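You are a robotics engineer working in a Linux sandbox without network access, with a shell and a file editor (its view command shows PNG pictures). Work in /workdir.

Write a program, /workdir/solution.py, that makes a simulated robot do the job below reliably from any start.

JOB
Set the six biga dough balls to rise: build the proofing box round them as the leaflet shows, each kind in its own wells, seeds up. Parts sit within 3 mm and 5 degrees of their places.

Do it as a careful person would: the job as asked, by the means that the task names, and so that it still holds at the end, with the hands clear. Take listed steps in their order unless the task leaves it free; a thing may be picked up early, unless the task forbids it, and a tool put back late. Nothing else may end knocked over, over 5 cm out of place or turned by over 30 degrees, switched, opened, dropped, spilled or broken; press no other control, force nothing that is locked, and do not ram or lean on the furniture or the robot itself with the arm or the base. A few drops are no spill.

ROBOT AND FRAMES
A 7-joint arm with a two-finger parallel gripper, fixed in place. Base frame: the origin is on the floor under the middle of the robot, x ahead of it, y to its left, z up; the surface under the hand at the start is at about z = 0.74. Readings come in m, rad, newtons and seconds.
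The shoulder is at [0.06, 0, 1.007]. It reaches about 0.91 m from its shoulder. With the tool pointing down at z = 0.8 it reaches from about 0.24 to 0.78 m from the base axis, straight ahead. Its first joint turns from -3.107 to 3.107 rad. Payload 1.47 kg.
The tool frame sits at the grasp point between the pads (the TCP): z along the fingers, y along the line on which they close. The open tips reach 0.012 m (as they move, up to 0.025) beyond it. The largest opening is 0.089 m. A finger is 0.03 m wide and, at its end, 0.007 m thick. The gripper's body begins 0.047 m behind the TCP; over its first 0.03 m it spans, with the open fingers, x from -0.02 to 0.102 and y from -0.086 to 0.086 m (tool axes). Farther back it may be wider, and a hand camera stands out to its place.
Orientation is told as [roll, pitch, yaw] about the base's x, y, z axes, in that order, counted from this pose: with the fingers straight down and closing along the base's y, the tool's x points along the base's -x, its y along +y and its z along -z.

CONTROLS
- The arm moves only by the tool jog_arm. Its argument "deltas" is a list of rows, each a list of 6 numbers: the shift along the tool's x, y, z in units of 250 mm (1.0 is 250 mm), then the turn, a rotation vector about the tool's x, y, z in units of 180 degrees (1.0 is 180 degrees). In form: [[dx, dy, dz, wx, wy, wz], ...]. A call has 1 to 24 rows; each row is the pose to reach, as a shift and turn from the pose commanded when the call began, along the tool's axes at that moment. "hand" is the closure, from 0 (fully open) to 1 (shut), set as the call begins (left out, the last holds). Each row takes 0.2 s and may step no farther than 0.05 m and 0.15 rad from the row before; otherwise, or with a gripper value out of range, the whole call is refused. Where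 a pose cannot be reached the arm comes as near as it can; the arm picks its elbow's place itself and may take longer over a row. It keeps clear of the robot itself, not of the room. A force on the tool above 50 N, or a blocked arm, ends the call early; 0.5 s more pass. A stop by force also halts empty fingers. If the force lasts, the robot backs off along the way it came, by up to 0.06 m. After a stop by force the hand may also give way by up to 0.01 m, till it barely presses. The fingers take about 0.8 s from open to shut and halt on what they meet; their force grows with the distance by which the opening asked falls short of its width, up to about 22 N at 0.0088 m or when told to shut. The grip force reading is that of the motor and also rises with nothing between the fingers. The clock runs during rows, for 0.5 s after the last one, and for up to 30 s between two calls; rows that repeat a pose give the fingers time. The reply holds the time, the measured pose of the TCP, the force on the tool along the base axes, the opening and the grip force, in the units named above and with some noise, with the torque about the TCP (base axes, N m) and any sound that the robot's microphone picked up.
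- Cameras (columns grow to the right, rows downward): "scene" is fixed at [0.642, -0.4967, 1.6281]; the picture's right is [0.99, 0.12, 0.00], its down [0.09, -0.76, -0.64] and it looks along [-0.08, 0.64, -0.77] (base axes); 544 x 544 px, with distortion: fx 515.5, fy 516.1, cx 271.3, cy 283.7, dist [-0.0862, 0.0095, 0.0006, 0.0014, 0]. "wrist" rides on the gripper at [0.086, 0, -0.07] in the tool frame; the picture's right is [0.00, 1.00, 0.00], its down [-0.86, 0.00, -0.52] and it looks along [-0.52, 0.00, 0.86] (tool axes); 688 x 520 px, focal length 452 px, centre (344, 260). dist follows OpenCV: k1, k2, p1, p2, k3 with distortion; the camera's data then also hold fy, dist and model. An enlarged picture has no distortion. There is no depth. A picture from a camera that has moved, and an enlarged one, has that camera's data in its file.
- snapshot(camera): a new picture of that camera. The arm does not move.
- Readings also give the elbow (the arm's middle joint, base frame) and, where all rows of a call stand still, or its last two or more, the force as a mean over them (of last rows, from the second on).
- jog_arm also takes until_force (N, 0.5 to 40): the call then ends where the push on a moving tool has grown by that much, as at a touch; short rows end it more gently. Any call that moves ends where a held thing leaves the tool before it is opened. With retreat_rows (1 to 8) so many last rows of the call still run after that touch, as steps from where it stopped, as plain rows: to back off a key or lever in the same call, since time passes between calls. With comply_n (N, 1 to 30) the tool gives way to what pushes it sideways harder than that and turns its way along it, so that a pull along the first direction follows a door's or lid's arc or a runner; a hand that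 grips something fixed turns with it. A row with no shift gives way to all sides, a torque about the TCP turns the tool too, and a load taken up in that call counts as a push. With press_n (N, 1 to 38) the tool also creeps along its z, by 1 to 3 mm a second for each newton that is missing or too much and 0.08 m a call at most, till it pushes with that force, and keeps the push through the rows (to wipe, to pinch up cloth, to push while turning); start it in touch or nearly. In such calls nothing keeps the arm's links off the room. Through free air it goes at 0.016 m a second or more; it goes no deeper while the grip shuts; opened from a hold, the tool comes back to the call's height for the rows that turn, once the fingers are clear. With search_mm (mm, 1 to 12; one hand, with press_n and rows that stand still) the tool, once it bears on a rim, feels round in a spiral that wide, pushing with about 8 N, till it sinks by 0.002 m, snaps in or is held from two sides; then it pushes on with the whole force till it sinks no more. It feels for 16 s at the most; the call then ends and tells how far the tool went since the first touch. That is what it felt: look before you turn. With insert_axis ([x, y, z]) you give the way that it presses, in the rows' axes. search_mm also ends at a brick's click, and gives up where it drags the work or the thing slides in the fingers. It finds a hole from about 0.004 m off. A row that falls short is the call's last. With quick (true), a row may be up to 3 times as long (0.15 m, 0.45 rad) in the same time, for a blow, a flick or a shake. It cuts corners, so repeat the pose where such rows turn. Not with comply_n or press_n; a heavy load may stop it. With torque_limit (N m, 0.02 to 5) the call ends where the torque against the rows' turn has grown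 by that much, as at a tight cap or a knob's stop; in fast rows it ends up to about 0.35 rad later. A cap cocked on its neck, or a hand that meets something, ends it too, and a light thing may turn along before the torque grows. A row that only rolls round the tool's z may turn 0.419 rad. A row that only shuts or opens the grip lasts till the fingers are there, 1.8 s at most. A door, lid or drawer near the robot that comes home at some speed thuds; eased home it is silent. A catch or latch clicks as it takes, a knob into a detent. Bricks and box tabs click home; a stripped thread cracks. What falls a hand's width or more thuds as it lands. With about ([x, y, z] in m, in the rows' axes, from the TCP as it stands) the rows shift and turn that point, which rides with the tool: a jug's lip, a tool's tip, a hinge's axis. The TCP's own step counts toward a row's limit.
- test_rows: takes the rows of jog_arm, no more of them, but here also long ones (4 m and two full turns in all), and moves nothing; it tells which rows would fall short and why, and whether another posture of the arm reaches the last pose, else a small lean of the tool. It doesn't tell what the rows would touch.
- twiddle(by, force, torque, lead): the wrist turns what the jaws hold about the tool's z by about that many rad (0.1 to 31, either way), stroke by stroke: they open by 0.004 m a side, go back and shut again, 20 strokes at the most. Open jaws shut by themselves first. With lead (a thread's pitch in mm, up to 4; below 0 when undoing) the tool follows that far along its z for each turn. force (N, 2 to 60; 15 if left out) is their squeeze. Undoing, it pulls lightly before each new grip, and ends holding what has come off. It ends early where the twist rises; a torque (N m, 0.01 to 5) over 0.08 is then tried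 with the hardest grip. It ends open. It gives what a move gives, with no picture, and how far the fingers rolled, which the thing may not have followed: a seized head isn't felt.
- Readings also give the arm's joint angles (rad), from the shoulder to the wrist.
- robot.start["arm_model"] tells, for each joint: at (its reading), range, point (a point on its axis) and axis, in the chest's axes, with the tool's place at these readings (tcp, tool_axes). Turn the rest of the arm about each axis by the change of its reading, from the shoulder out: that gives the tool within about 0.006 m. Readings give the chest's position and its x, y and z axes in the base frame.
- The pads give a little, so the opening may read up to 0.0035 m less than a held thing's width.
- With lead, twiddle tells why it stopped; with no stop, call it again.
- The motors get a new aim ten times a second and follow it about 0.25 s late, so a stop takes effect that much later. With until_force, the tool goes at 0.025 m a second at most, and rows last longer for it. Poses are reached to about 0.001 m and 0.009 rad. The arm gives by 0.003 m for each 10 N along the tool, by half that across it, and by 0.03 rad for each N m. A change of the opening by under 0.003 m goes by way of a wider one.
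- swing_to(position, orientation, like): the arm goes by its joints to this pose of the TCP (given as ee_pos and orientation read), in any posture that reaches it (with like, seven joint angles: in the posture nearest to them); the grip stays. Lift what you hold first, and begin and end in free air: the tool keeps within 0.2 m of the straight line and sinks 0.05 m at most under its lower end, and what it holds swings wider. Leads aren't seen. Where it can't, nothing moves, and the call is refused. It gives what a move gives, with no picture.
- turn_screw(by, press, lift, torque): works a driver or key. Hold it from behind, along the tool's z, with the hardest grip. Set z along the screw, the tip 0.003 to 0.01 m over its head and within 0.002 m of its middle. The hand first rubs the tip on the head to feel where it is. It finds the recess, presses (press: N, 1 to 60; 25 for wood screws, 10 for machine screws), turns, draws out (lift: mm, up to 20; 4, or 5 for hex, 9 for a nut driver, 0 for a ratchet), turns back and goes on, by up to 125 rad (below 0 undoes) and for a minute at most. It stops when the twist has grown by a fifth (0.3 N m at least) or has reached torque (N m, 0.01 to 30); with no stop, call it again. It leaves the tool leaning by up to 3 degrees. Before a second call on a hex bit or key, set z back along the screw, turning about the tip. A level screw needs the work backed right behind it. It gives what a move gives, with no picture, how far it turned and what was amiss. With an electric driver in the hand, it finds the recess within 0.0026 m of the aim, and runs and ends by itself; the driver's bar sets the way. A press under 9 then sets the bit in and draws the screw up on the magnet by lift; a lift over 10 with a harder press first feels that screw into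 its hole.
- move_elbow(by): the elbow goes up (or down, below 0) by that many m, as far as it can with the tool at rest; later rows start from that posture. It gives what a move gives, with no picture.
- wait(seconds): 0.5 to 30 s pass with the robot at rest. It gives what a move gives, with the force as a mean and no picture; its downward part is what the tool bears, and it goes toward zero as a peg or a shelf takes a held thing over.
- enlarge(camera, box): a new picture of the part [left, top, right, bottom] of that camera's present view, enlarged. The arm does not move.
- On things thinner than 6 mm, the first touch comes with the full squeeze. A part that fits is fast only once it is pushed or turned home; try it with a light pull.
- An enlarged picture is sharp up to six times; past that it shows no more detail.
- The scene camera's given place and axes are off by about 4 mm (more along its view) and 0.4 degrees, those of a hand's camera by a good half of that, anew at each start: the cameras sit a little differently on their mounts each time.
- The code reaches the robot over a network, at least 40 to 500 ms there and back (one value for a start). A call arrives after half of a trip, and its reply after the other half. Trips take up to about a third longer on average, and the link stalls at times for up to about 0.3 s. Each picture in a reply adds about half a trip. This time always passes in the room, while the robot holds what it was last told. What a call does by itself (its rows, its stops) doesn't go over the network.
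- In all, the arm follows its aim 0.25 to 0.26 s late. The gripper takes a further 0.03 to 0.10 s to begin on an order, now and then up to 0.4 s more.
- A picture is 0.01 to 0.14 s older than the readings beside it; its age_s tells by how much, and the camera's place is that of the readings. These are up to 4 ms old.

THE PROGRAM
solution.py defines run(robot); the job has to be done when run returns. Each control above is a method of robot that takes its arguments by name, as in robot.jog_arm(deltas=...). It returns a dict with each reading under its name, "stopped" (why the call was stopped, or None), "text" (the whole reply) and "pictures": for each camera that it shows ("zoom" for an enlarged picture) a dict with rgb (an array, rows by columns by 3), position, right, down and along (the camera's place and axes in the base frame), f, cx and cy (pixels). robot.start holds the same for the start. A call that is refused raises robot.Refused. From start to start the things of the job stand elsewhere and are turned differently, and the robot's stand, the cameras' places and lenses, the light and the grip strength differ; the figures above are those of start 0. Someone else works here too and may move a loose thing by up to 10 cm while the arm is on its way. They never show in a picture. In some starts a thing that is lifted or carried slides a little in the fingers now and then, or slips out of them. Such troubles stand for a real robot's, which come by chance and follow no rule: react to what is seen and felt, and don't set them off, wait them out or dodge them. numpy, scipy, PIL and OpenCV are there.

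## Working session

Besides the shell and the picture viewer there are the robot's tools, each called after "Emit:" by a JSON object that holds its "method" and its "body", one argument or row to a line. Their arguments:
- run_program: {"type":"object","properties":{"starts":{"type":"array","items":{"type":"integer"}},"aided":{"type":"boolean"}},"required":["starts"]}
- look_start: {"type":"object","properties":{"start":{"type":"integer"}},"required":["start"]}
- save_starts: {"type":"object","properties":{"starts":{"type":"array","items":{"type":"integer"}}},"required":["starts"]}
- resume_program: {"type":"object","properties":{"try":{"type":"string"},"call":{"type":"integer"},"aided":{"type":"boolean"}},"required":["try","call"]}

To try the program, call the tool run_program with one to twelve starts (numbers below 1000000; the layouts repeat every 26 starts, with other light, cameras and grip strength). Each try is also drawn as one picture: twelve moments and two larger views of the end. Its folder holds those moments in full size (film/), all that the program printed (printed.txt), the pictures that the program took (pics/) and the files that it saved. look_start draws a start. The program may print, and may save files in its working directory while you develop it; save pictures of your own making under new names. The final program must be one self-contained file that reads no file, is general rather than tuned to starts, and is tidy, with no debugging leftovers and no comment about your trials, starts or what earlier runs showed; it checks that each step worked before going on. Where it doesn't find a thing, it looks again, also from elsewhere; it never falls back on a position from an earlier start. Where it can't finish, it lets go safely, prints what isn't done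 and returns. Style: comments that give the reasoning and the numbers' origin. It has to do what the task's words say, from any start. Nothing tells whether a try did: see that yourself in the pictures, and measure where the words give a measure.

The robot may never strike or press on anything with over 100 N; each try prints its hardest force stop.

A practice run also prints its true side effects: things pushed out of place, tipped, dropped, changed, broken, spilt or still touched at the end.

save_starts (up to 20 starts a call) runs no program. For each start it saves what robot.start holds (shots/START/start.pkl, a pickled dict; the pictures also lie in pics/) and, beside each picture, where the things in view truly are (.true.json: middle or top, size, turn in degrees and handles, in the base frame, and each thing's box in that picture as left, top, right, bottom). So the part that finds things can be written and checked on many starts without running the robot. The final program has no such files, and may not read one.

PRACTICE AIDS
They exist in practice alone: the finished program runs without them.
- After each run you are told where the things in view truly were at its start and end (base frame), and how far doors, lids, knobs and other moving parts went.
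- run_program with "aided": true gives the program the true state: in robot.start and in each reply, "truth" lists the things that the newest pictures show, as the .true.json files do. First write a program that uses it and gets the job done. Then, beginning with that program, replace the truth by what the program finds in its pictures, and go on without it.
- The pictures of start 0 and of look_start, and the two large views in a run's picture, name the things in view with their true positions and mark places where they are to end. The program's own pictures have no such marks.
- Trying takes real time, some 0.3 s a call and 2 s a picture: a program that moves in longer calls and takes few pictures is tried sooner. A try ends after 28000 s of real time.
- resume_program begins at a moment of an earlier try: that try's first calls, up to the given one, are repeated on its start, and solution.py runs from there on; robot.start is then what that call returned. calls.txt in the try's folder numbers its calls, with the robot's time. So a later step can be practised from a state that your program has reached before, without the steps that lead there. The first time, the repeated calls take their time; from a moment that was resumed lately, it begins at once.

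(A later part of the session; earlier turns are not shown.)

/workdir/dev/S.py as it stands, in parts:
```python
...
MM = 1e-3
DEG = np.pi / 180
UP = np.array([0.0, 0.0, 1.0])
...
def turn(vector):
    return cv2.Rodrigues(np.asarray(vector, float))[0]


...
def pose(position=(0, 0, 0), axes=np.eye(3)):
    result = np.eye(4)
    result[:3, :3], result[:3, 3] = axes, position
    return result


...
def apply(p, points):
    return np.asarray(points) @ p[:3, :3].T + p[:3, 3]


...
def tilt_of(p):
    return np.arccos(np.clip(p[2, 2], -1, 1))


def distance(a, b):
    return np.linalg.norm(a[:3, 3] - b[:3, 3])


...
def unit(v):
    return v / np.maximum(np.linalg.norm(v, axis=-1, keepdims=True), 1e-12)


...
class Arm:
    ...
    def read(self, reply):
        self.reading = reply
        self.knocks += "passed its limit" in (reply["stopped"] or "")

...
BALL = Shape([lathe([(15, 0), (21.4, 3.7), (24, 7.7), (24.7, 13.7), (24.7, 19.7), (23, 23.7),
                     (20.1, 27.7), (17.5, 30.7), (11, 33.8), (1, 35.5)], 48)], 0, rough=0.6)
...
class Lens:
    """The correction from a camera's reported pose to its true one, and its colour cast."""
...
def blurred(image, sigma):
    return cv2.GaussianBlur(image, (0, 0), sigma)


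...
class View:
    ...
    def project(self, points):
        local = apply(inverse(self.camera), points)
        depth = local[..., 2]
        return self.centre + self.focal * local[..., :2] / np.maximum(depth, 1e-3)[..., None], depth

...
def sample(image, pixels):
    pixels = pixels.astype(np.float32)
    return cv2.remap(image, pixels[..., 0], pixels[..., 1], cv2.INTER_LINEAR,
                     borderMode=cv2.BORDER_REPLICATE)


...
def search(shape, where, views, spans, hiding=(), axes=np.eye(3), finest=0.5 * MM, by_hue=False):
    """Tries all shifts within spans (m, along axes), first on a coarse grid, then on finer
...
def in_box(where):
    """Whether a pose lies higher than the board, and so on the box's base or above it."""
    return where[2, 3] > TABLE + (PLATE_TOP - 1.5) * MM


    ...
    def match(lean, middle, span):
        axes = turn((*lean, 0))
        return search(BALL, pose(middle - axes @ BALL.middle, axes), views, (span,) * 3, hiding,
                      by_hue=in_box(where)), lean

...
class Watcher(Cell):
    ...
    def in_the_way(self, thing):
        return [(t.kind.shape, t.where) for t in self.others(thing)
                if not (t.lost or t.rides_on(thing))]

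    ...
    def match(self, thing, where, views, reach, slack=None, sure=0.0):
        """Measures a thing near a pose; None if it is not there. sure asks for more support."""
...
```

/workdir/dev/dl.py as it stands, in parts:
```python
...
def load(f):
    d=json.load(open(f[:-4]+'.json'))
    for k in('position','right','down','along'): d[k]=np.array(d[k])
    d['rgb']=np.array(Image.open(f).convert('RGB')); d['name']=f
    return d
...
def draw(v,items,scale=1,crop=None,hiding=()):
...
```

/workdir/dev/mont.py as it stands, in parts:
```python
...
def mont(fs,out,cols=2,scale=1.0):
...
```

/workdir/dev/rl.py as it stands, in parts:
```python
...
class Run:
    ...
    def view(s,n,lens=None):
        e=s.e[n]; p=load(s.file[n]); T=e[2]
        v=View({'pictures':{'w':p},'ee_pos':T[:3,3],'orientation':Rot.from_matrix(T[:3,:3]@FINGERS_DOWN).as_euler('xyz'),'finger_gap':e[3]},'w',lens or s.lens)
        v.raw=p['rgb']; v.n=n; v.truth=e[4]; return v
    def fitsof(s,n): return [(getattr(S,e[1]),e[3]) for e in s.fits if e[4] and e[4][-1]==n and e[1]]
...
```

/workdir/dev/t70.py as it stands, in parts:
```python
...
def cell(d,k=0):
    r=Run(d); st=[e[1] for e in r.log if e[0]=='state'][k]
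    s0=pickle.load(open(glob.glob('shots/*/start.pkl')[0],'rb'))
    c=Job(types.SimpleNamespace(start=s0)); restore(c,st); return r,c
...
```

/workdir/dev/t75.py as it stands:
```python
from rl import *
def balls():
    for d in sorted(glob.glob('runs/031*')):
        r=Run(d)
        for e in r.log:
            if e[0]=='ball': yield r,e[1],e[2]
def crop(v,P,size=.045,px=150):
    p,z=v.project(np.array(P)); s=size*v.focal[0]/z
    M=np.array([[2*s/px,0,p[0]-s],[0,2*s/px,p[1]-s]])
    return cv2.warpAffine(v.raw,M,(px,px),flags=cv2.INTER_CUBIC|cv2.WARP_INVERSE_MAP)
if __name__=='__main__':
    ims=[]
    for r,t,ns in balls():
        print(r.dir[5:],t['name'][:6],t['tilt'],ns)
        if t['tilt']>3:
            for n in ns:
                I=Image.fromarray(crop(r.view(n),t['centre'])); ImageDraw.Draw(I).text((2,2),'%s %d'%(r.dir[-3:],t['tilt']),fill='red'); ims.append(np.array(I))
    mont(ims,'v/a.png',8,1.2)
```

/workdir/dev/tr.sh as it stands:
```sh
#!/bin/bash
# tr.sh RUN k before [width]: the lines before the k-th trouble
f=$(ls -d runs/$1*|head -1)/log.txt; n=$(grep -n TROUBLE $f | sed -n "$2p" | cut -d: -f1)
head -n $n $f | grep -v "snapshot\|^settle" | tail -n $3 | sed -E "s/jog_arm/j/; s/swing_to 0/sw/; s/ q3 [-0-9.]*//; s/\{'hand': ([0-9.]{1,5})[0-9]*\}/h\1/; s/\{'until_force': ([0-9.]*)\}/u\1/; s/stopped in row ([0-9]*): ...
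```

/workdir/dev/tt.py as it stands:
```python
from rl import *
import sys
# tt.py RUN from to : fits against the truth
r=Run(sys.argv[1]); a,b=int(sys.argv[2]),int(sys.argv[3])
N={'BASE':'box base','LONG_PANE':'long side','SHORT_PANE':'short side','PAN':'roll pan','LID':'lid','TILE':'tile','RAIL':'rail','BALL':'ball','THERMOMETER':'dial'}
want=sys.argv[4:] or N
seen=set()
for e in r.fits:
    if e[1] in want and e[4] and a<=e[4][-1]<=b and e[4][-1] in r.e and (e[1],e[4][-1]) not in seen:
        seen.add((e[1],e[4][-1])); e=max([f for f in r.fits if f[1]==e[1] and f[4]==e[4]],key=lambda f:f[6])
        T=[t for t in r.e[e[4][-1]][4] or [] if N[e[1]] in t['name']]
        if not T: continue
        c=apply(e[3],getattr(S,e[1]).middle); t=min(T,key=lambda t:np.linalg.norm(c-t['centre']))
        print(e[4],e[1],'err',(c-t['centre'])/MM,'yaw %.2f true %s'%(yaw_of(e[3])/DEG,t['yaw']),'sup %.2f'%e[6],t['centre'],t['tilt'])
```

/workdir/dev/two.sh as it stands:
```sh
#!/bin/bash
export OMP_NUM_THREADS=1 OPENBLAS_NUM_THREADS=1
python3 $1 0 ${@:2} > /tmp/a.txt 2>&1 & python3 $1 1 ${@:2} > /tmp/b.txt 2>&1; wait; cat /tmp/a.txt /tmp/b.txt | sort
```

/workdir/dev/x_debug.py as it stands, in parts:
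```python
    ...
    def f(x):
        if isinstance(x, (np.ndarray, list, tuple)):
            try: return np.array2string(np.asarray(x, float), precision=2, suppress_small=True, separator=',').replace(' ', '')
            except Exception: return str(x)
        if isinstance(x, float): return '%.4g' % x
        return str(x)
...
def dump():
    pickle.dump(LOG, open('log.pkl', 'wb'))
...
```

```bash
cd /workdir; sed -n 954,1010p runs/032_start83/log.txt | grep -v "fit \|  search" | cut -c1-130 | head -40; python3 - <<'E'
import sys; sys.path.insert(0,'dev')
from rl import *
r=Run('032_start83'); ns=[n for n in sorted(r.e) if n>254][:6]
for n in ns: print(n,[(t['name'],t['centre'],t['tilt']) for t in r.e[n][4] if 'poppy' in t['name']])
mont([r.view(n).raw for n in ns[:4]],'v/a.png',2,1)
E
```

```text
TROUBLE a move ended early (stopped in row 11: the held thing left the tool; the commanded pose is now the measured one)
#255 614.4 jog_arm 1 {'hand': 0.0} [453.6,124.3,908.7] F [-0.3,0.5,0.] [-0.01,-0.04,0.01] gap 88.5/0N q3 0.18 
#256 617.8 swing_to 0  [418.1,115.8,972.5] F [-0.8,-0.3,-0.2] [0.01,0.02,0.01] gap 88.5/0N q3 0.01 
#257 snapshot {'camera': 'wrist'}
#258 621.1 swing_to 0  [452.5,164.9,971.8] F [0.1,0.3,-0.6] [0.03,-0.02,0.02] gap 88.5/0N q3 -0.03 
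#259 snapshot {'camera': 'wrist'}
   cand poppy seed dough ball 0.21264185 0.1701 [456.5,150.5,779.]
   cand poppy seed dough ball 0.2707071 0.1364 [584.5,241.,784.]
   cand poppy seed dough ball 0.19510098 0.1683 [293.,279.,793.]
   cand poppy seed dough ball 0.22096978 0.1479 [576.,294.,740.]
   cand poppy seed dough ball 0.11661725 0.06729 [649.,275.,740.]
   cand poppy seed dough ball 0.12290907 0 [206.,203.,752.]
#260 628.1 swing_to 0  [474.6,95.5,972.5] F [0.6,-0.2,0.8] [-0.01,-0.01,-0.02] gap 88.5/0N q3 0.06 
#261 snapshot {'camera': 'wrist'}
   cand poppy seed dough ball 0.12005779 0.2525 [232.5,189.,752.]
   cand poppy seed dough ball 0.23080829 0.1721 [325.5,256.5,784.]
   cand poppy seed dough ball 0.19665979 0.1854 [413.,204.,784.]
   cand poppy seed dough ball 0.23381476 0.134 [565.5,257.,796.]
   cand poppy seed dough ball 0.11661725 0.1192 [650.5,275.,740.]
   cand poppy seed dough ball 0.10569448 0.0865 [308.5,320.,740.]
#262 638.5 swing_to 0  [453.,126.8,975.1] F [0.5,-0.3,0.2] [-0.01,0.,0.] gap 88.5/0N q3 -0.04 
#263 snapshot {'camera': 'wrist'}
   cand poppy seed dough ball 0.12005779 0.2525 [232.5,189.,752.]
   cand poppy seed dough ball 0.21158147 0.1791 [323.,259.,779.]
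   cand poppy seed dough ball 0.2037347 0.1708 [411.,184.,779.]
   cand poppy seed dough ball 0.2343779 0.1354 [553.,247.5,780.]
   cand poppy seed dough ball 0.11296762 0.1192 [650.5,275.,740.]
#264 647.3 swing_to 0  [373.1,219.7,1175.6] F [-0.4,0.1,-0.1] [-0.02,0.01,0.] gap 88.5/0N q3 0.00 
#265 snapshot {'camera': 'wrist'}
257 [('poppy seed dough ball', [0.505, 0.245, 0.802], 0), ('poppy seed dough ball', [0.441, 0.087, 0.759], 154)]
259 [('poppy seed dough ball', [0.505, 0.245, 0.802], 0), ('poppy seed dough ball', [0.441, 0.087, 0.759], 154)]
261 [('poppy seed dough ball', [0.505, 0.245, 0.802], 0), ('poppy seed dough ball', [0.441, 0.087, 0.759], 154)]
263 [('poppy seed dough ball', [0.505, 0.245, 0.802], 0), ('poppy seed dough ball', [0.44, 0.087, 0.759], 154)]
265 [('poppy seed dough ball', [0.505, 0.245, 0.802], 0), ('poppy seed dough ball', [0.44, 0.086, 0.759], 154)]
267 [('poppy seed dough ball', [0.505, 0.245, 0.802], 0), ('poppy seed dough ball', [0.44, 0.086, 0.759], 154)]
```

View /workdir/v/a.png

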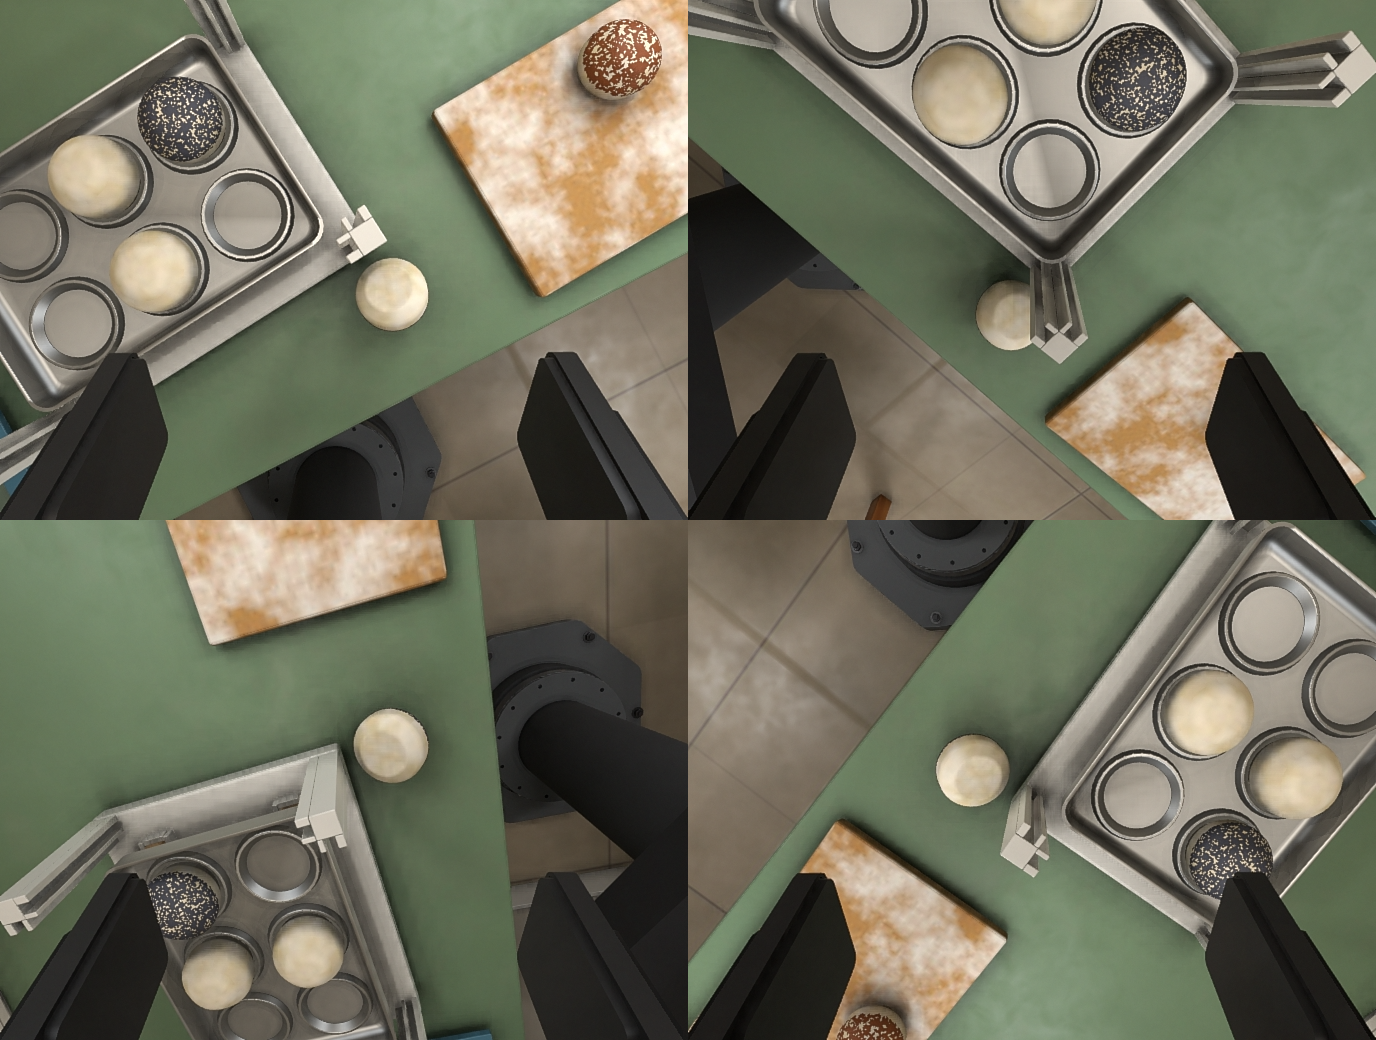

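```bash
cd /workdir; cat > dev/t82.py <<'E'
from rl import *
import re
for d in sorted(glob.glob('runs/0[12][0-9]_*')+glob.glob('runs/03*')):
    if not os.path.exists(d+'/log.txt'): continue
    L=open(d+'/log.txt').read().split('\n'); step=None; ev=[]; steps=0
    for l in L:
        if l.startswith('====='): step=l[6:].split(' after')[0]; steps+=1
        if l.startswith('#') and ('held thing left' in l):
            m=re.match(r'#(\d+) ([\d.]+) (\w+) (\d+) .*?\[(.*?)\]',l); ev.append((int(m[1]),step,m[3],m[5],re.search(r'row (\d+)',l)))
    if not ev: 
        if steps>8: print(d[5:],steps,'steps no slip')
        continue
    try: r=Run(d)
    except Exception: r=None
    for n,step,call,pos,row in ev:
        out=''
        if r:
            key=step.split()[1] if 'ball' in step else step.split()[-1]
            for k in [k for k in sorted(r.e) if k>n][:2]:
                T=[(t['centre'],t['tilt']) for t in r.e[k][4] or [] if key in t['name'] and 'stand' not in t['name'] and 'block' not in t['name'] and 'board' not in t['name']]
                if T: out=T
        print(d[5:],steps,'#',n,step,call,pos,out)
E
python3 dev/t82.py
```

```text
014_start0 2 # 162 4 floured dough ball jog_arm 440.9,318.6,842.3 [([0.451, 0.32, 0.802], 0), ([0.636, -0.137, 0.758], 0)]
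014_start0 2 # 175 4 floured dough ball jog_arm 446.6,312.1,841.7 [([0.451, 0.32, 0.802], 0), ([0.636, -0.137, 0.758], 0)]
014_start0 2 # 188 4 floured dough ball jog_arm 445.7,312.6,840.8 [([0.451, 0.32, 0.802], 0), ([0.636, -0.137, 0.758], 0)]
014_start0 2 # 201 4 floured dough ball jog_arm 448.6,314.8,839.3 [([0.451, 0.319, 0.802], 0), ([0.636, -0.137, 0.758], 0)]
014_start0 2 # 214 4 floured dough ball jog_arm 448.9,315.3,843.7 [([0.45, 0.319, 0.802], 0), ([0.636, -0.137, 0.758], 0)]
023_start44 4 # 121 12 short side pane jog_arm 263.5,620.,981.5 
024_start52 4 # 81 2 wooden rail jog_arm 490.5,422.2,805.3 
024_start52 4 # 180 3 roll pan swing_to 399.5,357.7,1051.6 
024_start58 4 # 33 0 terracotta warming tile jog_arm 452.,68.9,798.7 
024_start58 4 # 165 3 roll pan swing_to 480.9,257.,1056.8 
025_start52 6 # 178 5 floured dough ball jog_arm 425.8,53.1,821.4 
025_start53 7 # 465 6 poppy seed dough ball swing_to 443.1,-7.2,1091.5 
025_start58 7 # 326 6 poppy seed dough ball jog_arm 539.8,147.8,913.1 
026_start53 10 # 308 9 flax seed dough ball jog_arm 507.3,19.5,908.6 [([0.499, 0.026, 0.806], 16), ([0.442, -0.105, 0.802], 0)]
026_start55 16 steps no slip
026_start59 16 steps no slip
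027_start61 15 steps no slip
027_start62 12 # 234 8 flax seed dough ball jog_arm 322.2,-314.3,905.7 [([0.329, -0.332, 0.77], 0), ([0.326, -0.152, 0.77], 0)]
027_start64 16 steps no slip
028_start66 16 steps no slip
028_start67 16 steps no slip
029_start69 16 steps no slip
029_start71 9 steps no slip
029_start72 16 steps no slip
029_start73 16 # 316 9 flax seed dough ball jog_arm 327.8,-172.5,797.3 [([0.55, 0.13, 0.802], 0), ([0.328, -0.171, 0.763], 29)]
029_start73 16 # 330 9 flax seed dough ball jog_arm 327.8,-171.9,797.7 [([0.55, 0.13, 0.802], 0), ([0.328, -0.172, 0.764], 34)]
029_start74 16 steps no slip
032_start105 15 steps no slip
032_start124 16 # 204 5 floured dough ball jog_arm 386.3,165.,806.5 [([0.388, 0.173, 0.758], 0), ([0.446, 0.389, 0.802], 0)]
032_start126 16 steps no slip
032_start75 16 steps no slip
032_start76 16 steps no slip
032_start77 16 steps no slip
032_start78 16 # 222 5 floured dough ball jog_arm 425.3,54.7,817.3 [([0.427, 0.055, 0.77], 0), ([0.449, 0.323, 0.802], 0)]
032_start78 16 # 336 8 flax seed dough ball jog_arm 443.4,224.7,903.1 [([0.511, 0.075, 0.77], 0), ([0.725, 0.286, 0.758], 0)]
032_start78 16 # 500 13 short side pane jog_arm 274.4,604.1,877.6 [([0.508, 0.217, 0.809], 0), ([0.275, 0.597, 0.797], 1), ([0.366, 0.24, 0.809], 0), ([0.487, 0.359, 0.809], 0)]
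032_start78 16 # 541 14 proofing box lid jog_arm 165.5,448.6,909.8 [([0.165, 0.447, 0.759], 0)]
032_start80 16 steps no slip
032_start82 16 steps no slip
032_start83 8 # 64 1 wooden rail jog_arm 555.8,425.2,911.8 [([0.523, 0.378, 0.75], 0), ([0.567, 0.418, 0.75], 0)]
032_start83 8 # 254 7 poppy seed dough ball jog_arm 452.8,126.5,907.7 [([0.505, 0.245, 0.802], 0), ([0.441, 0.087, 0.759], 154)]
```

```bash
cd /workdir; dev/tr.sh 032_start75 1 20; echo; dev/tr.sh 032_start105 1 14; echo;  dev/tr.sh 032_start105 2 18; echo; dev/tr.sh 032_start76 2 9; echo; dev/tr.sh 032_start78 2 22 | grep -v "^#"; echo;  dev/tr.sh 032_start78 1 30 | cut -c1-100| tail -8
```

```text
 search BALL [168.] d [0.5,0.,0.] sup 0.87 0.87 at [315.24,146.39,746.8]
#169 382.0 j 6 u4 [306.9,142.3,821.6] F [0.1,-1.1,-0.1] [0.01,-0.01,0.] gap 58.5/0N 
 search BALL [168.,170.] d [0.,0.,1.] sup 0.87 0.86 at [315.24,146.39,747.8]
#171 385.0 j 10 u4 [308.7,143.1,782.7] F [0.1,0.1,-0.2] [-0.01,0.02,0.03] gap 58.5/0N 
#172 386.0 j 1 h0.527 [308.7,143.,782.8] F [0.6,0.4,0.7] [0.,-0.03,0.02] gap 46.4/16N 
#173 387.6 j 5 [308.8,142.1,812.6] F [-0.1,0.6,-1.7] [-0.01,0.02,0.02] gap 46.4/16N 
#174 389.6 j 7 [309.,144.2,923.4] F [-0.3,0.1,0.8] [0.01,-0.07,0.] gap 46.4/16N 
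 search BALL [175.] d [-0.25,0.43,4.5] sup 0.55 0.55 at [315.41,148.09,888.93]
#176 394.6 sw [250.8,355.8,907.] F [0.,0.7,-0.2] [0.04,-0.02,-0.01] gap 46.4/16N 
 search BALL [177.] d [-0.25,0.43,5.] sup 0.53 0.53 at [257.9,360.27,873.73]
 fit PAN [177.] d [0.37,0.77,-0.] [-0.,-0.,-1.74] sup 0.75 0.64 at [322.1,405.73,779.54] -45.29
#178 396.3 j 3 [291.1,378.7,906.8] F [0.5,0.,0.2] [0.01,0.03,0.05] gap 46.4/16N 
#179 400.1 j 6 u4 [292.,377.9,830.2] F [-0.9,0.,-0.9] [0.02,0.02,-0.01] gap 46.4/15N 
 fit PAN [177.,180.] d [0.35,0.49,-0.] [-0.,0.,0.6] sup 0.54 0.26 at [322.7,405.82,779.54] -45.25
#181 403.6 j 17 u3 [291.9,378.4,820.9] F [0.1,0.2,-0.4] [0.01,0.01,0.02] gap 46.4/16N TOUCH12
left 4.005
#182 405.0 j 8 u3 [291.5,378.3,820.9] F [-0.7,-0.2,2.2] [-0.04,0.02,-0.03] gap 46.4/16N TOUCH4
left 4.005
#183 406.0 j 2 [291.3,378.2,830.4] F [0.6,0.1,-1.1] [0.03,0.03,-0.01] gap 46.4/16N 
TROUBLE the floured dough ball does not go in

#233 580.4 j 5 [505.8,-107.3,856.4] F [0.6,0.,0.3] [0.,-0.04,0.03] gap 52.5/0N 
#234 581.8 j 3 [507.5,-106.7,896.] F [-0.5,-0.1,0.2] [0.,-0.01,-0.02] gap 52.5/0N 
#235 583.3 j 1 h0.0 [507.5,-106.7,895.9] F [0.8,-0.7,0.5] [-0.01,-0.02,-0.01] gap 88.4/0N 
#236 585.4 sw [480.8,-80.5,897.] F [0.4,0.9,0.3] [0.02,0.01,0.01] gap 88.4/0N 
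 fit PAN [237.] d [0.56,0.36,0.] [-0.,0.,0.24] sup 0.77 0.75 at [474.94,-43.62,779.52] -90.73
 search BALL [237.] d [3.5,-2.,0.] sup 0.29 0.29 at [510.63,-110.23,783.49]
check [1.96,3.53,0.01] 0 1.369e-05
#238 588.1 sw [510.4,-132.4,979.5] F [0.4,0.3,-0.5] [0.02,0.07,-0.03] gap 88.4/0N 
#240 593.0 sw [520.9,-87.2,979.2] F [0.3,0.5,-0.4] [-0.02,0.01,-0.01] gap 88.4/0N 
 fit PAN [239.,241.,237.] d [-0.22,-0.16,0.] [-0.,0.,0.28] sup 0.85 0.74 at [474.79,-43.39,779.52] -90.72
 search BALL [239.,241.,237.] d [1.,-1.5,0.] sup 0.37 0.27 at [507.63,-108.94,783.49]
 search BALL [237.] d [4.,-3.,0.] sup 0.29 0.29 at [510.63,-110.44,783.49]
 search BALL [237.] d [0.,0.5,0.] sup 0.29 0.29 at [510.63,-109.94,783.49]
TROUBLE the poppy seed dough ball is not where it was

#258 663.1 j 1 h0.527 [503.6,-102.6,821.7] F [0.1,0.7,-0.9] [-0.04,0.02,0.] gap 46.0/14N 
#259 665.0 j 5 [503.1,-102.6,850.9] F [-0.1,0.1,-1.2] [0.02,0.03,0.05] gap 46.0/13N 
#260 666.9 j 5 [502.9,-101.3,922.1] F [0.4,0.8,-0.7] [-0.02,0.,0.02] gap 46.0/13N 
 search BALL [261.] d [1.36,-0.63,2.] sup 0.42 0.42 at [508.43,-117.8,886.68]
#262 674.9 sw [481.8,-58.6,911.3] F [0.2,0.8,-1.2] [0.02,-0.02,-0.01] gap 46.0/14N 
 search BALL [263.] d [1.74,0.98,7.5] sup 0.46 0.46 at [487.06,-66.19,876.44]
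 fit PAN [263.] d [2.92,0.14,0.] [-0.,-0.,-2.85] sup 0.66 0.65 at [475.49,-45.43,778.92] -90.87
#264 677.5 j 3 [501.8,-103.9,910.2] F [-0.3,-0.3,0.3] [0.02,-0.02,-0.02] gap 46.0/13N 
#265 681.8 j 6 u4 [502.5,-102.7,832.5] F [0.1,-0.6,0.2] [-0.01,0.02,0.03] gap 46.0/13N 
 fit PAN [263.,266.] d [0.07,-0.09,-0.] [0.,-0.,-2.58] sup 0.54 0.28 at [475.4,-45.49,778.92] -91.02
#267 683.8 j 2 [502.8,-102.4,831.6] F [-1.1,0.,-0.5] [-0.01,0.,0.01] gap 46.0/13N 
#268 685.1 j 2 [501.8,-102.6,831.2] F [-0.7,-0.4,-0.6] [0.04,0.02,0.01] gap 46.0/13N 
#269 687.2 j 17 u3 [501.3,-102.5,827.5] F [0.7,0.3,1.] [0.02,0.04,-0.03] gap 46.0/13N TOUCH6
left 9.751
#270 688.8 j 13 u3 [501.3,-102.4,827.5] F [0.,0.4,0.1] [-0.01,0.03,-0.04] gap 46.0/13N TOUCH4
left 9.751
#271 690.0 j 2 [501.1,-102.2,830.4] F [-0.1,-0.2,-0.8] [0.02,-0.01,-0.03] gap 46.0/13N 
TROUBLE the poppy seed dough ball does not go in

 search BALL [201.,203.] d [-2.5,3.5,-9.] sup 0.57 0.62 at [566.8,-101.44,744.61]
#204 471.6 j 12 u4 [574.3,-108.,778.3] F [0.5,-1.1,-0.5] [0.01,0.,-0.03] gap 58.5/0N 
#205 473.4 j 1 h0.527 [574.3,-108.,778.6] F [0.,-1.4,0.5] [-0.02,0.02,0.] gap 46.9/16N 
#206 475.1 j 5 [573.6,-108.8,808.8] F [-0.2,-0.2,-0.4] [0.,-0.03,0.] gap 46.9/16N 
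#207 477.1 j 7 [573.,-108.3,923.6] F [0.,-0.1,-0.6] [0.,-0.05,0.] gap 46.9/16N 
 search BALL [208.] d [0.52,0.86,3.] sup 0.31 0.31 at [566.02,-100.89,888.61]
#209 480.8 sw [517.3,305.2,908.9] F [-0.2,0.5,-0.5] [-0.05,0.,0.] gap 46.9/16N 
 search BALL [210.] d [-0.03,1.,2.5] sup 0.26 0.26 at [525.11,307.21,871.83]
TROUBLE the poppy seed dough ball is not seen in the hand

left 2.893
centre [-1.41,0.47,-0.]
centre [0.39,0.37,-0.]
 fit PAN [176.] d [0.02,0.57,0.] [-0.,0.,-1.51] sup 0.79 0.78 at [425.74,298.28,779.68] -45.18
 search BALL [176.] d [-2.5,-1.,0.] sup 0.72 0.72 at [446.65,320.55,783.6]
check [-1.05,-2.48,-0.] 0 0
 fit PAN [178.,180.,176.] d [-0.21,0.03,0.] [0.,0.,0.63] sup 0.88 0.77 at [425.61,298.44,779.68] -45.14
 search BALL [178.,180.,176.] d [-2.,-1.,0.] sup 0.65 0.72 at [446.55,320.39,783.6]
check [-0.78,-2.69,-0.] 0 0.0003111
TROUBLE the floured dough ball lies 2.8 mm off

 fit RAIL [62.] d [-0.74,-3.01,1.05] [10.05,-11.24,-9.39] sup 0.39 0.18 at [577.07,400.77,871.89] -4
 fit RAIL [62.] d [0.01,-3.08,1.13] [9.67,-10.35,-11.61] sup 0.39 0.18 at [578.65,399.3,868.67] -43.
 fit RAIL [62.] d [-1.16,1.71,1.08] [-5.93,-29.93,11.92] sup 0.08 0.12 at [575.47,396.01,866.33] -44
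 fit RAIL [62.] d [0.,0.,-0.] [-0.,0.,0.] sup 0.00 0.03 at [583.64,390.32,858.41] -43.66
 fit RAIL [62.] d [0.34,2.64,1.99] [-0.85,-40.12,17.4] sup 0.16 0.05 at [583.16,387.48,855.24] -44.6
 fit RAIL [62.] d [5.64,3.72,3.17] [-5.68,-11.84,4.96] sup 0.38 0.19 at [588.9,379.87,851.97] -43.92
 fit RAIL [62.] d [0.,0.,0.] [0.,-0.,0.] sup 0.00 0.03 at [590.17,384.06,853.73] -43.63
TROUBLE the wooden rail is not seen in the hand
```

```bash
cd /workdir; python3 dev/tt.py 032_start75 160 184 BALL | cut -c1-120; grep -n "^lean" runs/032_start75/log.txt | head -2; echo; python3 dev/tt.py 032_start105 225 275 BALL| cut -c1-120; grep -n "^lean" runs/032_start105/log.txt | sed -n 3,5p;echo; python3 dev/tt.py 032_start76 190 212 BALL| cut -c1-120;  grep -n "^lean" runs/032_start76/log.txt | sed -n 3,4p; python3 - <<'E'
import sys; sys.path.insert(0,'dev')
from rl import *
ims=[]
for d,ns in (('032_start75',[177]),('032_start105',[237,263]),('032_start76',[201,203,210])):
    r=Run(d)
    for n in ns:
        I=Image.fromarray(draw(r.view(n),[f for f in r.fitsof(n) if f[0] is BALL])); ImageDraw.Draw(I).text((3,3),'%s #%d'%(d,n),fill='red'); ims.append(np.array(I)[60:420,130:560])
mont(ims,'v/a.png',3,1)
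E
```

```text
[161, 163, 165] BALL err [ 0.    0.5  -0.25] yaw 2.57 true 106.0 sup 0.81 [0.308, 0.142, 0.763] 23
[168] BALL err [ 0.5   0.5  -0.25] yaw 2.57 true 106.0 sup 0.87 [0.308, 0.142, 0.763] 23
[168, 170] BALL err [0.5  0.5  0.75] yaw 2.57 true 106.0 sup 0.87 [0.308, 0.142, 0.763] 23
[175] BALL err [0.62 1.17 1.85] yaw 2.62 true 107.0 sup 0.55 [0.308, 0.143, 0.903] 23
[177] BALL err [-2.04 -0.7   1.48] yaw 179.91 true -77.0 sup 0.53 [0.26, 0.361, 0.89] 7
664:lean 0 0.826 0.826 [705.,66.5,757.75]
743:lean 26 0.7807 0.8095 [308.,142.5,762.75]

[225] BALL err [ 0.79  1.93 -0.35] yaw 134.01 true 166.0 sup 0.45 [0.543, -0.144, 0.89] 0
[237] BALL err [ 3.67 -0.93 -0.76] yaw 134.27 true 167.0 sup 0.29 [0.507, -0.109, 0.802] 0
[247, 249, 251] BALL err [0.77 2.46 0.64] yaw 0.00 true 167.0 sup 0.43 [0.507, -0.109, 0.802] 0
[254] BALL err [1.27 0.96 0.64] yaw 0.00 true 167.0 sup 0.39 [0.507, -0.109, 0.802] 0
[254, 256] BALL err [0.77 0.96 0.64] yaw 0.00 true 167.0 sup 0.39 [0.507, -0.109, 0.802] 0
[261] BALL err [ 0.43  0.63 -0.96] yaw -0.00 true 167.0 sup 0.42 [0.508, -0.108, 0.902] 0
[263] BALL err [ 2.1  -0.19  3.19] yaw -120.65 true 49.0 sup 0.46 [0.485, -0.066, 0.891] 36
834:lean 0 0.8131 0.8131 [369.5,-522.,758.25]
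929:lean 36 0.4115 0.4325 [507.77,-106.54,802.64]
1023:lean 0 0.7584 0.7584 [350.5,-381.,770.25]

[192] BALL err [-0.04  0.64 -0.21] yaw -73.08 true -121.0 sup 0.78 [0.388, 0.3, 0.802] 0
[194, 196, 198] BALL err [ 1.   -0.5   0.25] yaw -3.42 true 142.0 sup 0.61 [0.57, -0.105, 0.758] 0
[201] BALL err [ 6.   -5.   11.25] yaw -3.42 true 142.0 sup 0.59 [0.57, -0.105, 0.758] 0
[201, 203] BALL err [ 3.5  -1.5   2.25] yaw -3.42 true 142.0 sup 0.57 [0.57, -0.105, 0.758] 0
[208] BALL err [ 3.72 -0.94  1.25] yaw -3.42 true 142.0 sup 0.31 [0.569, -0.105, 0.903] 0
[210] BALL err [3.1  1.21 1.58] yaw 31.80 true 173.0 sup 0.26 [0.522, 0.306, 0.888] 28
846:lean 28.21 0.2297 0.6137 [571.,-105.5,758.25]
916:lean 10 0.7614 0.7632 [569.,-104.,758.25]
```

View /workdir/v/a.png

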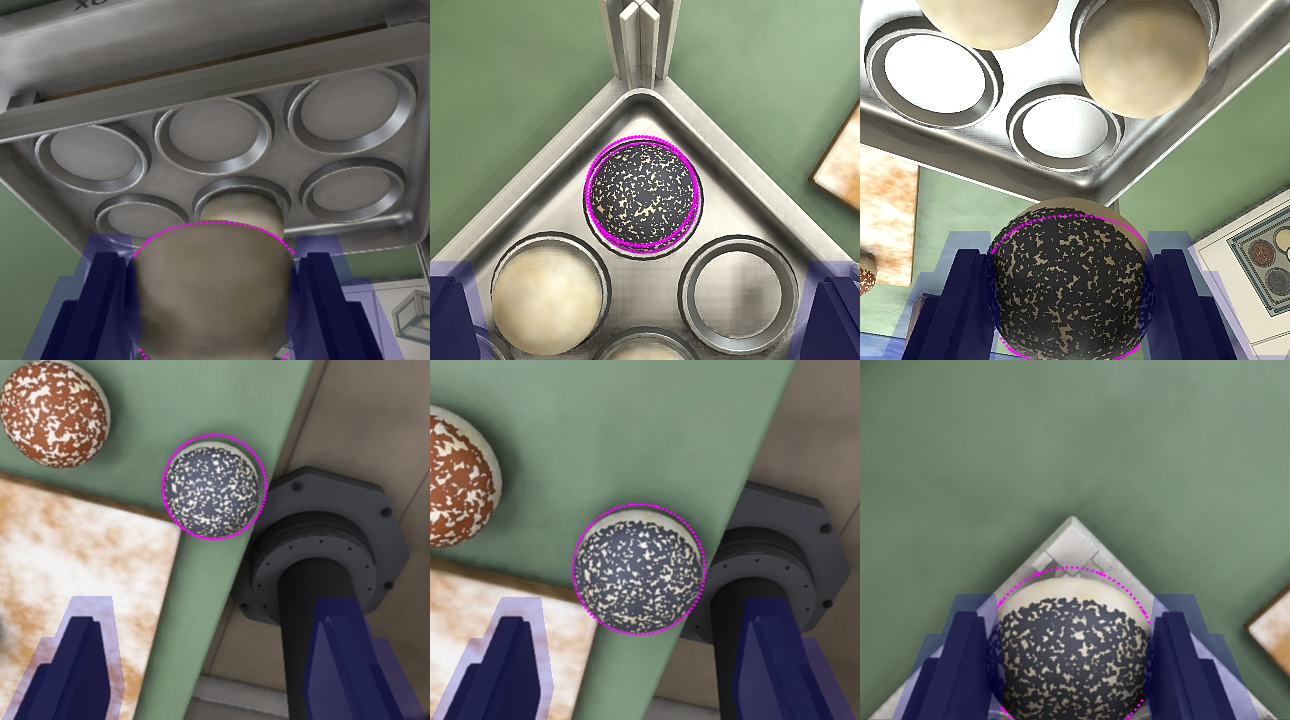

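```bash
cd /workdir; cat dev/t76.py | head -40; cat dev/x_tilt.py | head -30; cat > dev/t83.py <<'E'
from t70 import *
# collects size_up view triples with truth
D=[]
for d in sorted(glob.glob('runs/031*')+glob.glob('runs/032*')):
    r=Run(d); seen=set(); sts=[e[1] for e in r.log if e[0]=='state']
    for e in r.fits:
        if e[1]=='BALL' and len(e[4])==3 and e[4][0]<e[4][1]<e[4][2]<=e[4][0]+8 and tuple(e[4]) not in seen and abs(np.array(e[8])[2]-6*MM)<1e-6 and abs(np.array(e[8])[0]-6*MM)<1e-6:
            seen.add(tuple(e[4])); c=apply(e[2],BALL.middle)
            T=[t for t in r.e[e[4][-1]][4] or [] if 'ball' in t['name']]
            if not T: continue
            t=min(T,key=lambda t:np.linalg.norm(c-t['centre']))
            st=[s for s in sts if s['call']<=e[4][0]]
            D.append(dict(d=d,ns=e[4],where=e[2],fix=e[5],truth=t,j=len(st)-1))
print(len(D)); pickle.dump(D,open('dev/balls3.pkl','wb'))
import collections; print(collections.Counter((x['truth']['name'][:5],x['truth']['tilt']) for x in D)); print(D[0]['truth'])
E
python3 dev/t83.py
```

```text
from t75 import *
from t70 import cell
import sys,time,S
S.note=lambda *a:None; S.QUIET=True
def lean_ball(where, views, hiding):
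    tried={}
    def match(lean,centre,span):
        axes=turn((*lean,0))
        return search(BALL,pose(centre-axes@BALL.middle,axes),views,(span,)*3,hiding,by_hue=in_box(where)),lean
    best=upright=match(np.zeros(2),apply(where,BALL.middle),6*MM)
    for step in (28*DEG,14*DEG,7*DEG):
        centre=apply(best[0].where,BALL.middle)
        best=max([best]+[match(best[1]+d,centre,2*MM) for d in circle(step,sides=6)],key=lambda m:m[0].support)
    return upright[0],best[0]
for k,(r,t,ns) in enumerate(balls()):
    if k%2!=int(sys.argv[1]): continue
    _,c=cell(r.dir); P=np.array(t['centre'])
    me=min([x for x in c.things if x.kind.shape is BALL],key=lambda x:np.linalg.norm(x.where[:3,3]-P))
    B=c.one(K_BOARD).where; l=apply(inverse(B),P)[:2]; d=l-np.clip(l,-BOARD.box[1,:2]+.004,BOARD.box[1,:2]-.004); out=B[:2,:2]@d
    s='%s %s %2d edge %3.0f |'%(r.dir[-3:],t['name'][:4],t['tilt'],np.linalg.norm(d)/MM-4)
    for sel in ((0,1,2,3),(0,2,3),(0,2)):
        views=[r.view(ns[i]) for i in sel]; t0=time.time()
        u,b=lean_ball(me.where,views,c.in_the_way(me))
        a=b.where[:3,2]
        s+=' %.2f %.2f tilt %2.0f dir %4.0f z %4.1f |'%(u.support,b.support,tilt_of(b.where)/DEG,wrap(np.arctan2(a[1],a[0])-np.arctan2(out[1],out[0]))/DEG,(apply(b.where,BALL.middle)[2]-P[2])/MM)
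    print('T' if t['tilt'] else 'U',s,'%.0fs'%(time.time()-t0),flush=True)
def run(robot):
    robot = Spy(robot); robot.limit = 400
    try:
        c = Job(robot); c.persist(c.get_ready); LOG.append(('lens', c.lens.fix)); save(c, 0)
        balls = [t for t in robot.truth.values() if 'dough' in t['name']]
        plain = [t for t in balls if t['tilt'] < 3]
        todo = [t for t in balls if t['tilt'] > 3] + [t for t in plain if 'floured' in t['name']] + [t for t in plain if 'floured' not in t['name']][:1]
        for t in todo:
            middle = np.array(t['centre']); facing = c.arm.bearing(middle)[0] + np.pi; ns = []
            for side, slant in ((-1.2, 40), (0, 0), (1.2, 40), (np.pi, 30)):
                try: ns.append(c.look_at(middle, 0.24, facing + side, CAMERA_LEAN - slant * DEG).n)
                except Trouble as e: print(e)
            LOG.append(('ball', t, ns))
    except Exception: print(traceback.format_exc()[-500:])
    dump()
67
Counter({('poppy', 0): 23, ('flour', 0): 21, ('flax ', 0): 16, ('flax ', 47): 2, ('flour', 39): 1, ('flax ', 38): 1, ('flour', 23): 1, ('flax ', 20): 1, ('flour', 25): 1})
{'name': 'floured dough ball', 'centre': [0.469, -0.519, 0.758], 'size': [0.048, 0.048, 0.036], 'yaw': 63.0, 'tilt': 0, 'foot_top_z': [0.74, 0.776]}
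```

```bash
cd /workdir; cat dev/t75.py | head -12; cat > dev/t84.py <<'E'
from t70 import *
from t75 import balls
import S,time
S.note=lambda *a:None; S.QUIET=True
def data():
    for x in pickle.load(open('dev/balls3.pkl','rb')):
        r,c=cell(x['d'],x['j']); yield r,c,x['ns'],x['truth'],x['where']
    for r,t,ns in balls():
        if len(ns)==4:
            _,c=cell(r.dir); P=np.array(t['centre'])
            me=min([x for x in c.things if x.kind.shape is BALL],key=lambda x:np.linalg.norm(x.where[:3,3]-P))
            yield r,c,[ns[i] for i in (0,2,3)],t,me.where
if __name__=='__main__':
    out=[]
    for r,c,ns,t,w in data():
        me=min([x for x in c.things if x.kind.shape is BALL and t['name'][:4]==x.kind.name[:4]],key=lambda x:min(distance(x.where,w),.1 if not x.host else 1))
        out.append((r.dir,ns,t,w,c.lens.fix,c.lens.cast,[([k for k in dir(S) if getattr(S,k) is s][0],p) for s,p in c.in_the_way(me)]))
    pickle.dump(out,open('dev/balls4.pkl','wb')); print(len(out))
E
python3 dev/t84.py
```

```text
from rl import *
def balls():
    for d in sorted(glob.glob('runs/031*')):
        r=Run(d)
        for e in r.log:
            if e[0]=='ball': yield r,e[1],e[2]
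def crop(v,P,size=.045,px=150):
    p,z=v.project(np.array(P)); s=size*v.focal[0]/z
    M=np.array([[2*s/px,0,p[0]-s],[0,2*s/px,p[1]-s]])
    return cv2.warpAffine(v.raw,M,(px,px),flags=cv2.INTER_CUBIC|cv2.WARP_INVERSE_MAP)
if __name__=='__main__':
    ims=[]
97
```

```bash
cd /workdir; cat > dev/t85.py <<'E'
from rl import *
import S,sys,time
S.note=lambda *a:None; S.QUIET=True
def sphere(count):
    z=1-(np.arange(count)+.5)*2/count; a=np.arange(count)*2.39996
    return np.c_[np.sqrt(1-z*z)*np.cos(a),np.sqrt(1-z*z)*np.sin(a),z]
LEANS=np.array([turn(unit(np.cross(UP,d))*np.arccos(d[2])) for d in sphere(1200)])
def seed_axes(middle,views,hiding,line,thr):
    skin=sphere(300); radii=np.array([24.5,24.5,17.5])*MM
    points=middle+(skin*radii)@LEANS.transpose(0,2,1); normals=unit(skin/radii)@LEANS.transpose(0,2,1)
    want=np.where(skin[:,2]*radii[2]+BALL.middle[2]>line,1,-1); total=count=0
    for view in views:
        pixels,depth=view.project(points); scale=view.focal[0]/depth.mean(); grey=view.log.mean(2)
        grain=blurred(np.abs(grey-blurred(grey,MM*scale)),.8*MM*scale)
        nearer=[p for p in hiding if np.linalg.norm(apply(p[1],p[0].middle)-view.eye)<depth.mean()-.02]
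        seen=(np.sum(normals*unit(view.eye-points),2)>.45)*sample(view.free,pixels)
        total=total+(seen*want*np.clip(sample(grain,pixels)/thr-1,-1,1)).sum(1); count=count+seen.sum(1)
    score=total/np.maximum(count,1); w=np.exp((score-score.max())/.01)
    d=unit(w@LEANS[:,:,2]); return turn(unit(np.cross(UP,d))*np.arccos(d[2])),score.max()
if __name__=='__main__':
  D=pickle.load(open('dev/balls4.pkl','rb')); R={}
  for k,(d,ns,t,w,fix,cast,hid) in enumerate(D):
    if k%2!=int(sys.argv[1]) or 'flour' in t['name']: continue
    r=R.setdefault(d,None) or Run(d); R[d]=r; L=Lens(); L.fix,L.cast=fix,cast
    views=[r.view(n,L) for n in ns]; hid=[(getattr(S,a),b) for a,b in hid]
    f=search(BALL,pose(apply(w,BALL.middle)-BALL.middle),views,(12*MM,)*2+(6*MM,),hid,by_hue=in_box(w)); m=apply(f.where,BALL.middle); s=''
    for line,thr in ((14*MM,.05),(12*MM,.05),(14*MM,.08),(12*MM,.03)):
        t0=time.time(); A,sc=seed_axes(m,views,hid,line,thr); s+=' | %3.0f %.2f'%(tilt_of(A)/DEG,sc)
    print('%2d'%t['tilt'],d[5:],t['name'][:4],'%.2f'%f.support,(m-t['centre'])/MM,s,'%.1f'%(time.time()-t0),flush=True)
E
dev/two.sh dev/t85.py | sed 's/_start/ /'
```

```text
 0 031 100 popp 0.79 [-1.   -0.5   0.75]  |   3 0.97 |   2 0.97 |   1 0.82 |   5 1.00 0.6
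 0 031 101 popp 0.81 [ 0.    0.5  -0.25]  |   4 0.97 |   1 0.97 |   6 0.81 |   2 1.00 0.5
 0 031 103 popp 0.74 [ 0.5  -0.5  -0.25]  |   4 0.88 |   4 0.88 |   7 0.37 |   1 1.00 0.6
 0 031 79 popp 0.75 [-0.5   0.5   0.75]  |   3 0.98 |   3 0.98 |   3 0.83 |   5 1.00 0.5
 0 031 81 popp 0.80 [ 0.5  -0.5   0.25]  |   2 0.94 |   4 0.94 |   3 0.79 |   5 0.99 0.5
 0 031 91 popp 0.77 [-1.   -0.5   0.25]  |   2 0.98 |   2 0.98 |   3 0.78 |   5 1.00 0.5
 0 031 96 popp 0.75 [-1.    0.5  -0.25]  |   4 0.98 |   1 0.98 |   4 0.87 |   3 1.00 0.5
 0 031 99 popp 0.77 [-1.   -0.    0.25]  |   3 0.98 |   3 0.98 |   4 0.89 |   5 1.00 0.7
 0 032 105 flax 0.81 [ 1.   -0.    0.25]  |   3 0.97 |   5 0.97 |   5 0.86 |   5 1.00 0.4
 0 032 105 flax 0.87 [ 0.5  -0.   -0.25]  |   3 0.96 |   6 0.96 |   8 0.84 |   5 0.99 0.4
 0 032 105 popp 0.41 [ 0.77 -0.04  0.14]  |   3 0.97 |   2 0.97 |   2 0.87 |   3 1.00 0.5
 0 032 105 popp 0.76 [ 0.5  -0.    0.25]  |   6 0.95 |   5 0.96 |   4 0.83 |   5 1.00 0.4
 0 032 105 popp 0.81 [ 0.   -0.    0.25]  |   5 0.97 |   3 0.97 |   3 0.86 |   6 1.00 0.4
 0 032 105 popp 0.81 [ 0.5  -0.    0.25]  |   5 0.95 |   6 0.95 |   8 0.81 |   5 0.99 0.5
 0 032 124 flax 0.86 [1.   0.5  0.75]  |   5 0.97 |   3 0.97 |   3 0.86 |   5 1.00 0.5
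 0 032 124 popp 0.77 [ 0.5  -0.    0.25]  |   7 0.97 |   2 0.97 |   7 0.86 |   4 1.00 0.4
 0 032 124 popp 0.82 [-0.   -0.5   0.75]  |  37 0.98 |  38 0.98 |  23 0.87 |  39 1.00 0.4
 0 032 126 flax 0.83 [ 1.   -0.    0.25]  |   2 0.97 |   4 0.97 |   3 0.83 |   4 1.00 0.4
 0 032 126 popp 0.79 [ 0.5  -0.    0.25]  |   1 0.98 |   2 0.98 |   1 0.83 |   3 1.00 0.4
 0 032 126 popp 0.79 [ 1.    0.5  -0.25]  |   3 0.98 |   3 0.98 |   1 0.81 |   4 1.00 0.4
 0 032 75 flax 0.84 [0.5  0.5  0.25]  |   2 0.97 |   3 0.97 |   3 0.83 |   5 1.00 0.5
 0 032 75 popp 0.74 [ 0.5  -0.   -0.25]  |   3 0.98 |   2 0.98 |   3 0.80 |   3 1.00 0.4
 0 032 75 popp 0.80 [ 0.5  -0.   -0.25]  |   2 0.98 |   4 0.98 |   1 0.79 |   1 1.00 0.5
 0 032 76 flax 0.84 [-0.5   0.5   0.75]  |   4 0.97 |   2 0.97 |   4 0.73 |   3 1.00 0.5
 0 032 76 flax 0.85 [-0.5   1.    0.75]  |   5 0.97 |   4 0.97 |   7 0.73 |   5 1.00 0.4
 0 032 76 popp 0.26 [-1.    0.5  11.75]  |  15 0.77 |  19 0.78 |  12 0.41 |  20 0.86 0.4
 0 032 76 popp 0.73 [-0.5   0.5   0.25]  |   4 0.96 |   4 0.97 |   9 0.69 |   2 1.00 0.4
 0 032 76 popp 0.76 [-0.5   0.5   0.25]  |   1 0.97 |   1 0.97 |   4 0.67 |   3 1.00 0.5
 0 032 77 flax 0.78 [0.   1.   0.25]  |   4 0.97 |   5 0.97 |   5 0.80 |   2 1.00 0.5
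 0 032 77 flax 0.84 [ 0.5   0.5  -0.25]  |   2 0.91 |   3 0.91 |   2 0.58 |   1 0.99 0.4
 0 032 77 popp 0.76 [0.   0.5  0.25]  |   3 0.96 |   2 0.96 |   5 0.76 |   2 1.00 0.5
 0 032 77 popp 0.81 [ 0.5   0.5  -0.25]  |   3 0.95 |   2 0.95 |   6 0.71 |   7 1.00 0.4
 0 032 78 flax 0.79 [-0.5  -0.5   0.25]  |   5 0.97 |   5 0.97 |   4 0.89 |   4 0.99 0.5
 0 032 78 flax 0.80 [ 0.   -1.    0.25]  |   4 0.98 |   3 0.98 |   6 0.90 |   3 1.00 0.5
 0 032 78 flax 0.87 [ 0.5  -1.   -0.25]  |  16 0.98 |  16 0.98 |  13 0.91 |  19 1.00 0.5
 0 032 78 popp 0.76 [-0.5  -0.5   0.25]  |   5 0.98 |   4 0.98 |   9 0.89 |   4 1.00 0.6
 0 032 78 popp 0.82 [ 0.   -0.   -0.75]  |  37 0.98 |  38 0.98 |  26 0.88 |  39 1.00 0.4
 0 032 80 flax 0.79 [ 0.   -0.5  -0.25]  |   4 0.98 |   5 0.98 |   5 0.89 |   5 1.00 0.5
 0 032 80 flax 0.85 [-0.5  -0.5  -0.75]  |   4 0.98 |   4 0.98 |   2 0.89 |   4 1.00 0.5
 0 032 80 popp 0.75 [-0.5  -0.5  -0.25]  |   2 0.99 |   2 0.99 |   4 0.87 |   4 1.00 0.5
 0 032 80 popp 0.77 [-0.5  -0.5  -0.25]  |   3 0.99 |   2 0.99 |   4 0.88 |   5 1.00 0.5
 0 032 82 flax 0.76 [-0.5   0.5   0.25]  |   4 0.97 |   3 0.97 |   3 0.83 |   3 1.00 0.7
 0 032 82 flax 0.86 [0.   0.5  0.25]  |  13 0.97 |  16 0.97 |   5 0.87 |  28 1.00 0.5
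 0 032 82 popp 0.77 [0.   1.   0.25]  |   5 0.97 |   3 0.97 |   8 0.80 |   4 1.00 0.5
 0 032 82 popp 0.80 [ 0.   -0.    0.25]  |   6 0.97 |   6 0.97 |   4 0.75 |   6 1.00 0.5
 0 032 83 popp 0.75 [-1.   -1.    0.75]  |   2 0.99 |   1 0.99 |   3 0.89 |   4 1.00 0.6
 0 032 83 popp 0.78 [-0.5  -1.    0.75]  |   5 0.99 |   4 0.99 |   7 0.89 |   4 1.00 0.5
20 031 101 flax 0.76 [1.   2.   0.25]  |  22 0.94 |  27 0.94 |  23 0.78 |  24 0.97 0.5
20 032 75 flax 0.75 [1.5  1.   0.25]  |  23 0.96 |  28 0.95 |  25 0.81 |  24 0.98 0.4
25 031 81 popp 0.71 [ 1.5  -1.    0.25]  |  28 0.93 |  32 0.93 |  30 0.80 |  29 0.97 0.5
26 031 91 popp 0.70 [-2.5  -0.5   0.75]  |  29 0.97 |  36 0.97 |  30 0.80 |  30 0.99 0.6
29 031 99 flax 0.75 [1.5  0.5  0.75]  |  34 0.95 |  37 0.94 |  35 0.87 |  35 0.97 0.5
37 031 81 flax 0.75 [ 3.   -0.5   0.25]  |  43 0.89 |  51 0.90 |  43 0.79 |  49 0.94 0.5
38 032 124 flax 0.73 [3.   2.   0.25]  |  48 0.93 |  52 0.92 |  49 0.81 |  51 0.95 0.4
47 031 100 flax 0.67 [-0.5  -2.5  -0.25]  |  54 0.85 |  59 0.82 |  56 0.74 |  58 0.88 0.6
47 032 126 flax 0.71 [ 1.5  -2.   -0.25]  |  55 0.84 |  62 0.84 |  59 0.74 |  59 0.87 0.4
47 032 126 flax 0.76 [ 1.5  -2.   -0.75]  |  55 0.62 |  62 0.63 |  58 0.48 |  60 0.71 0.5
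```

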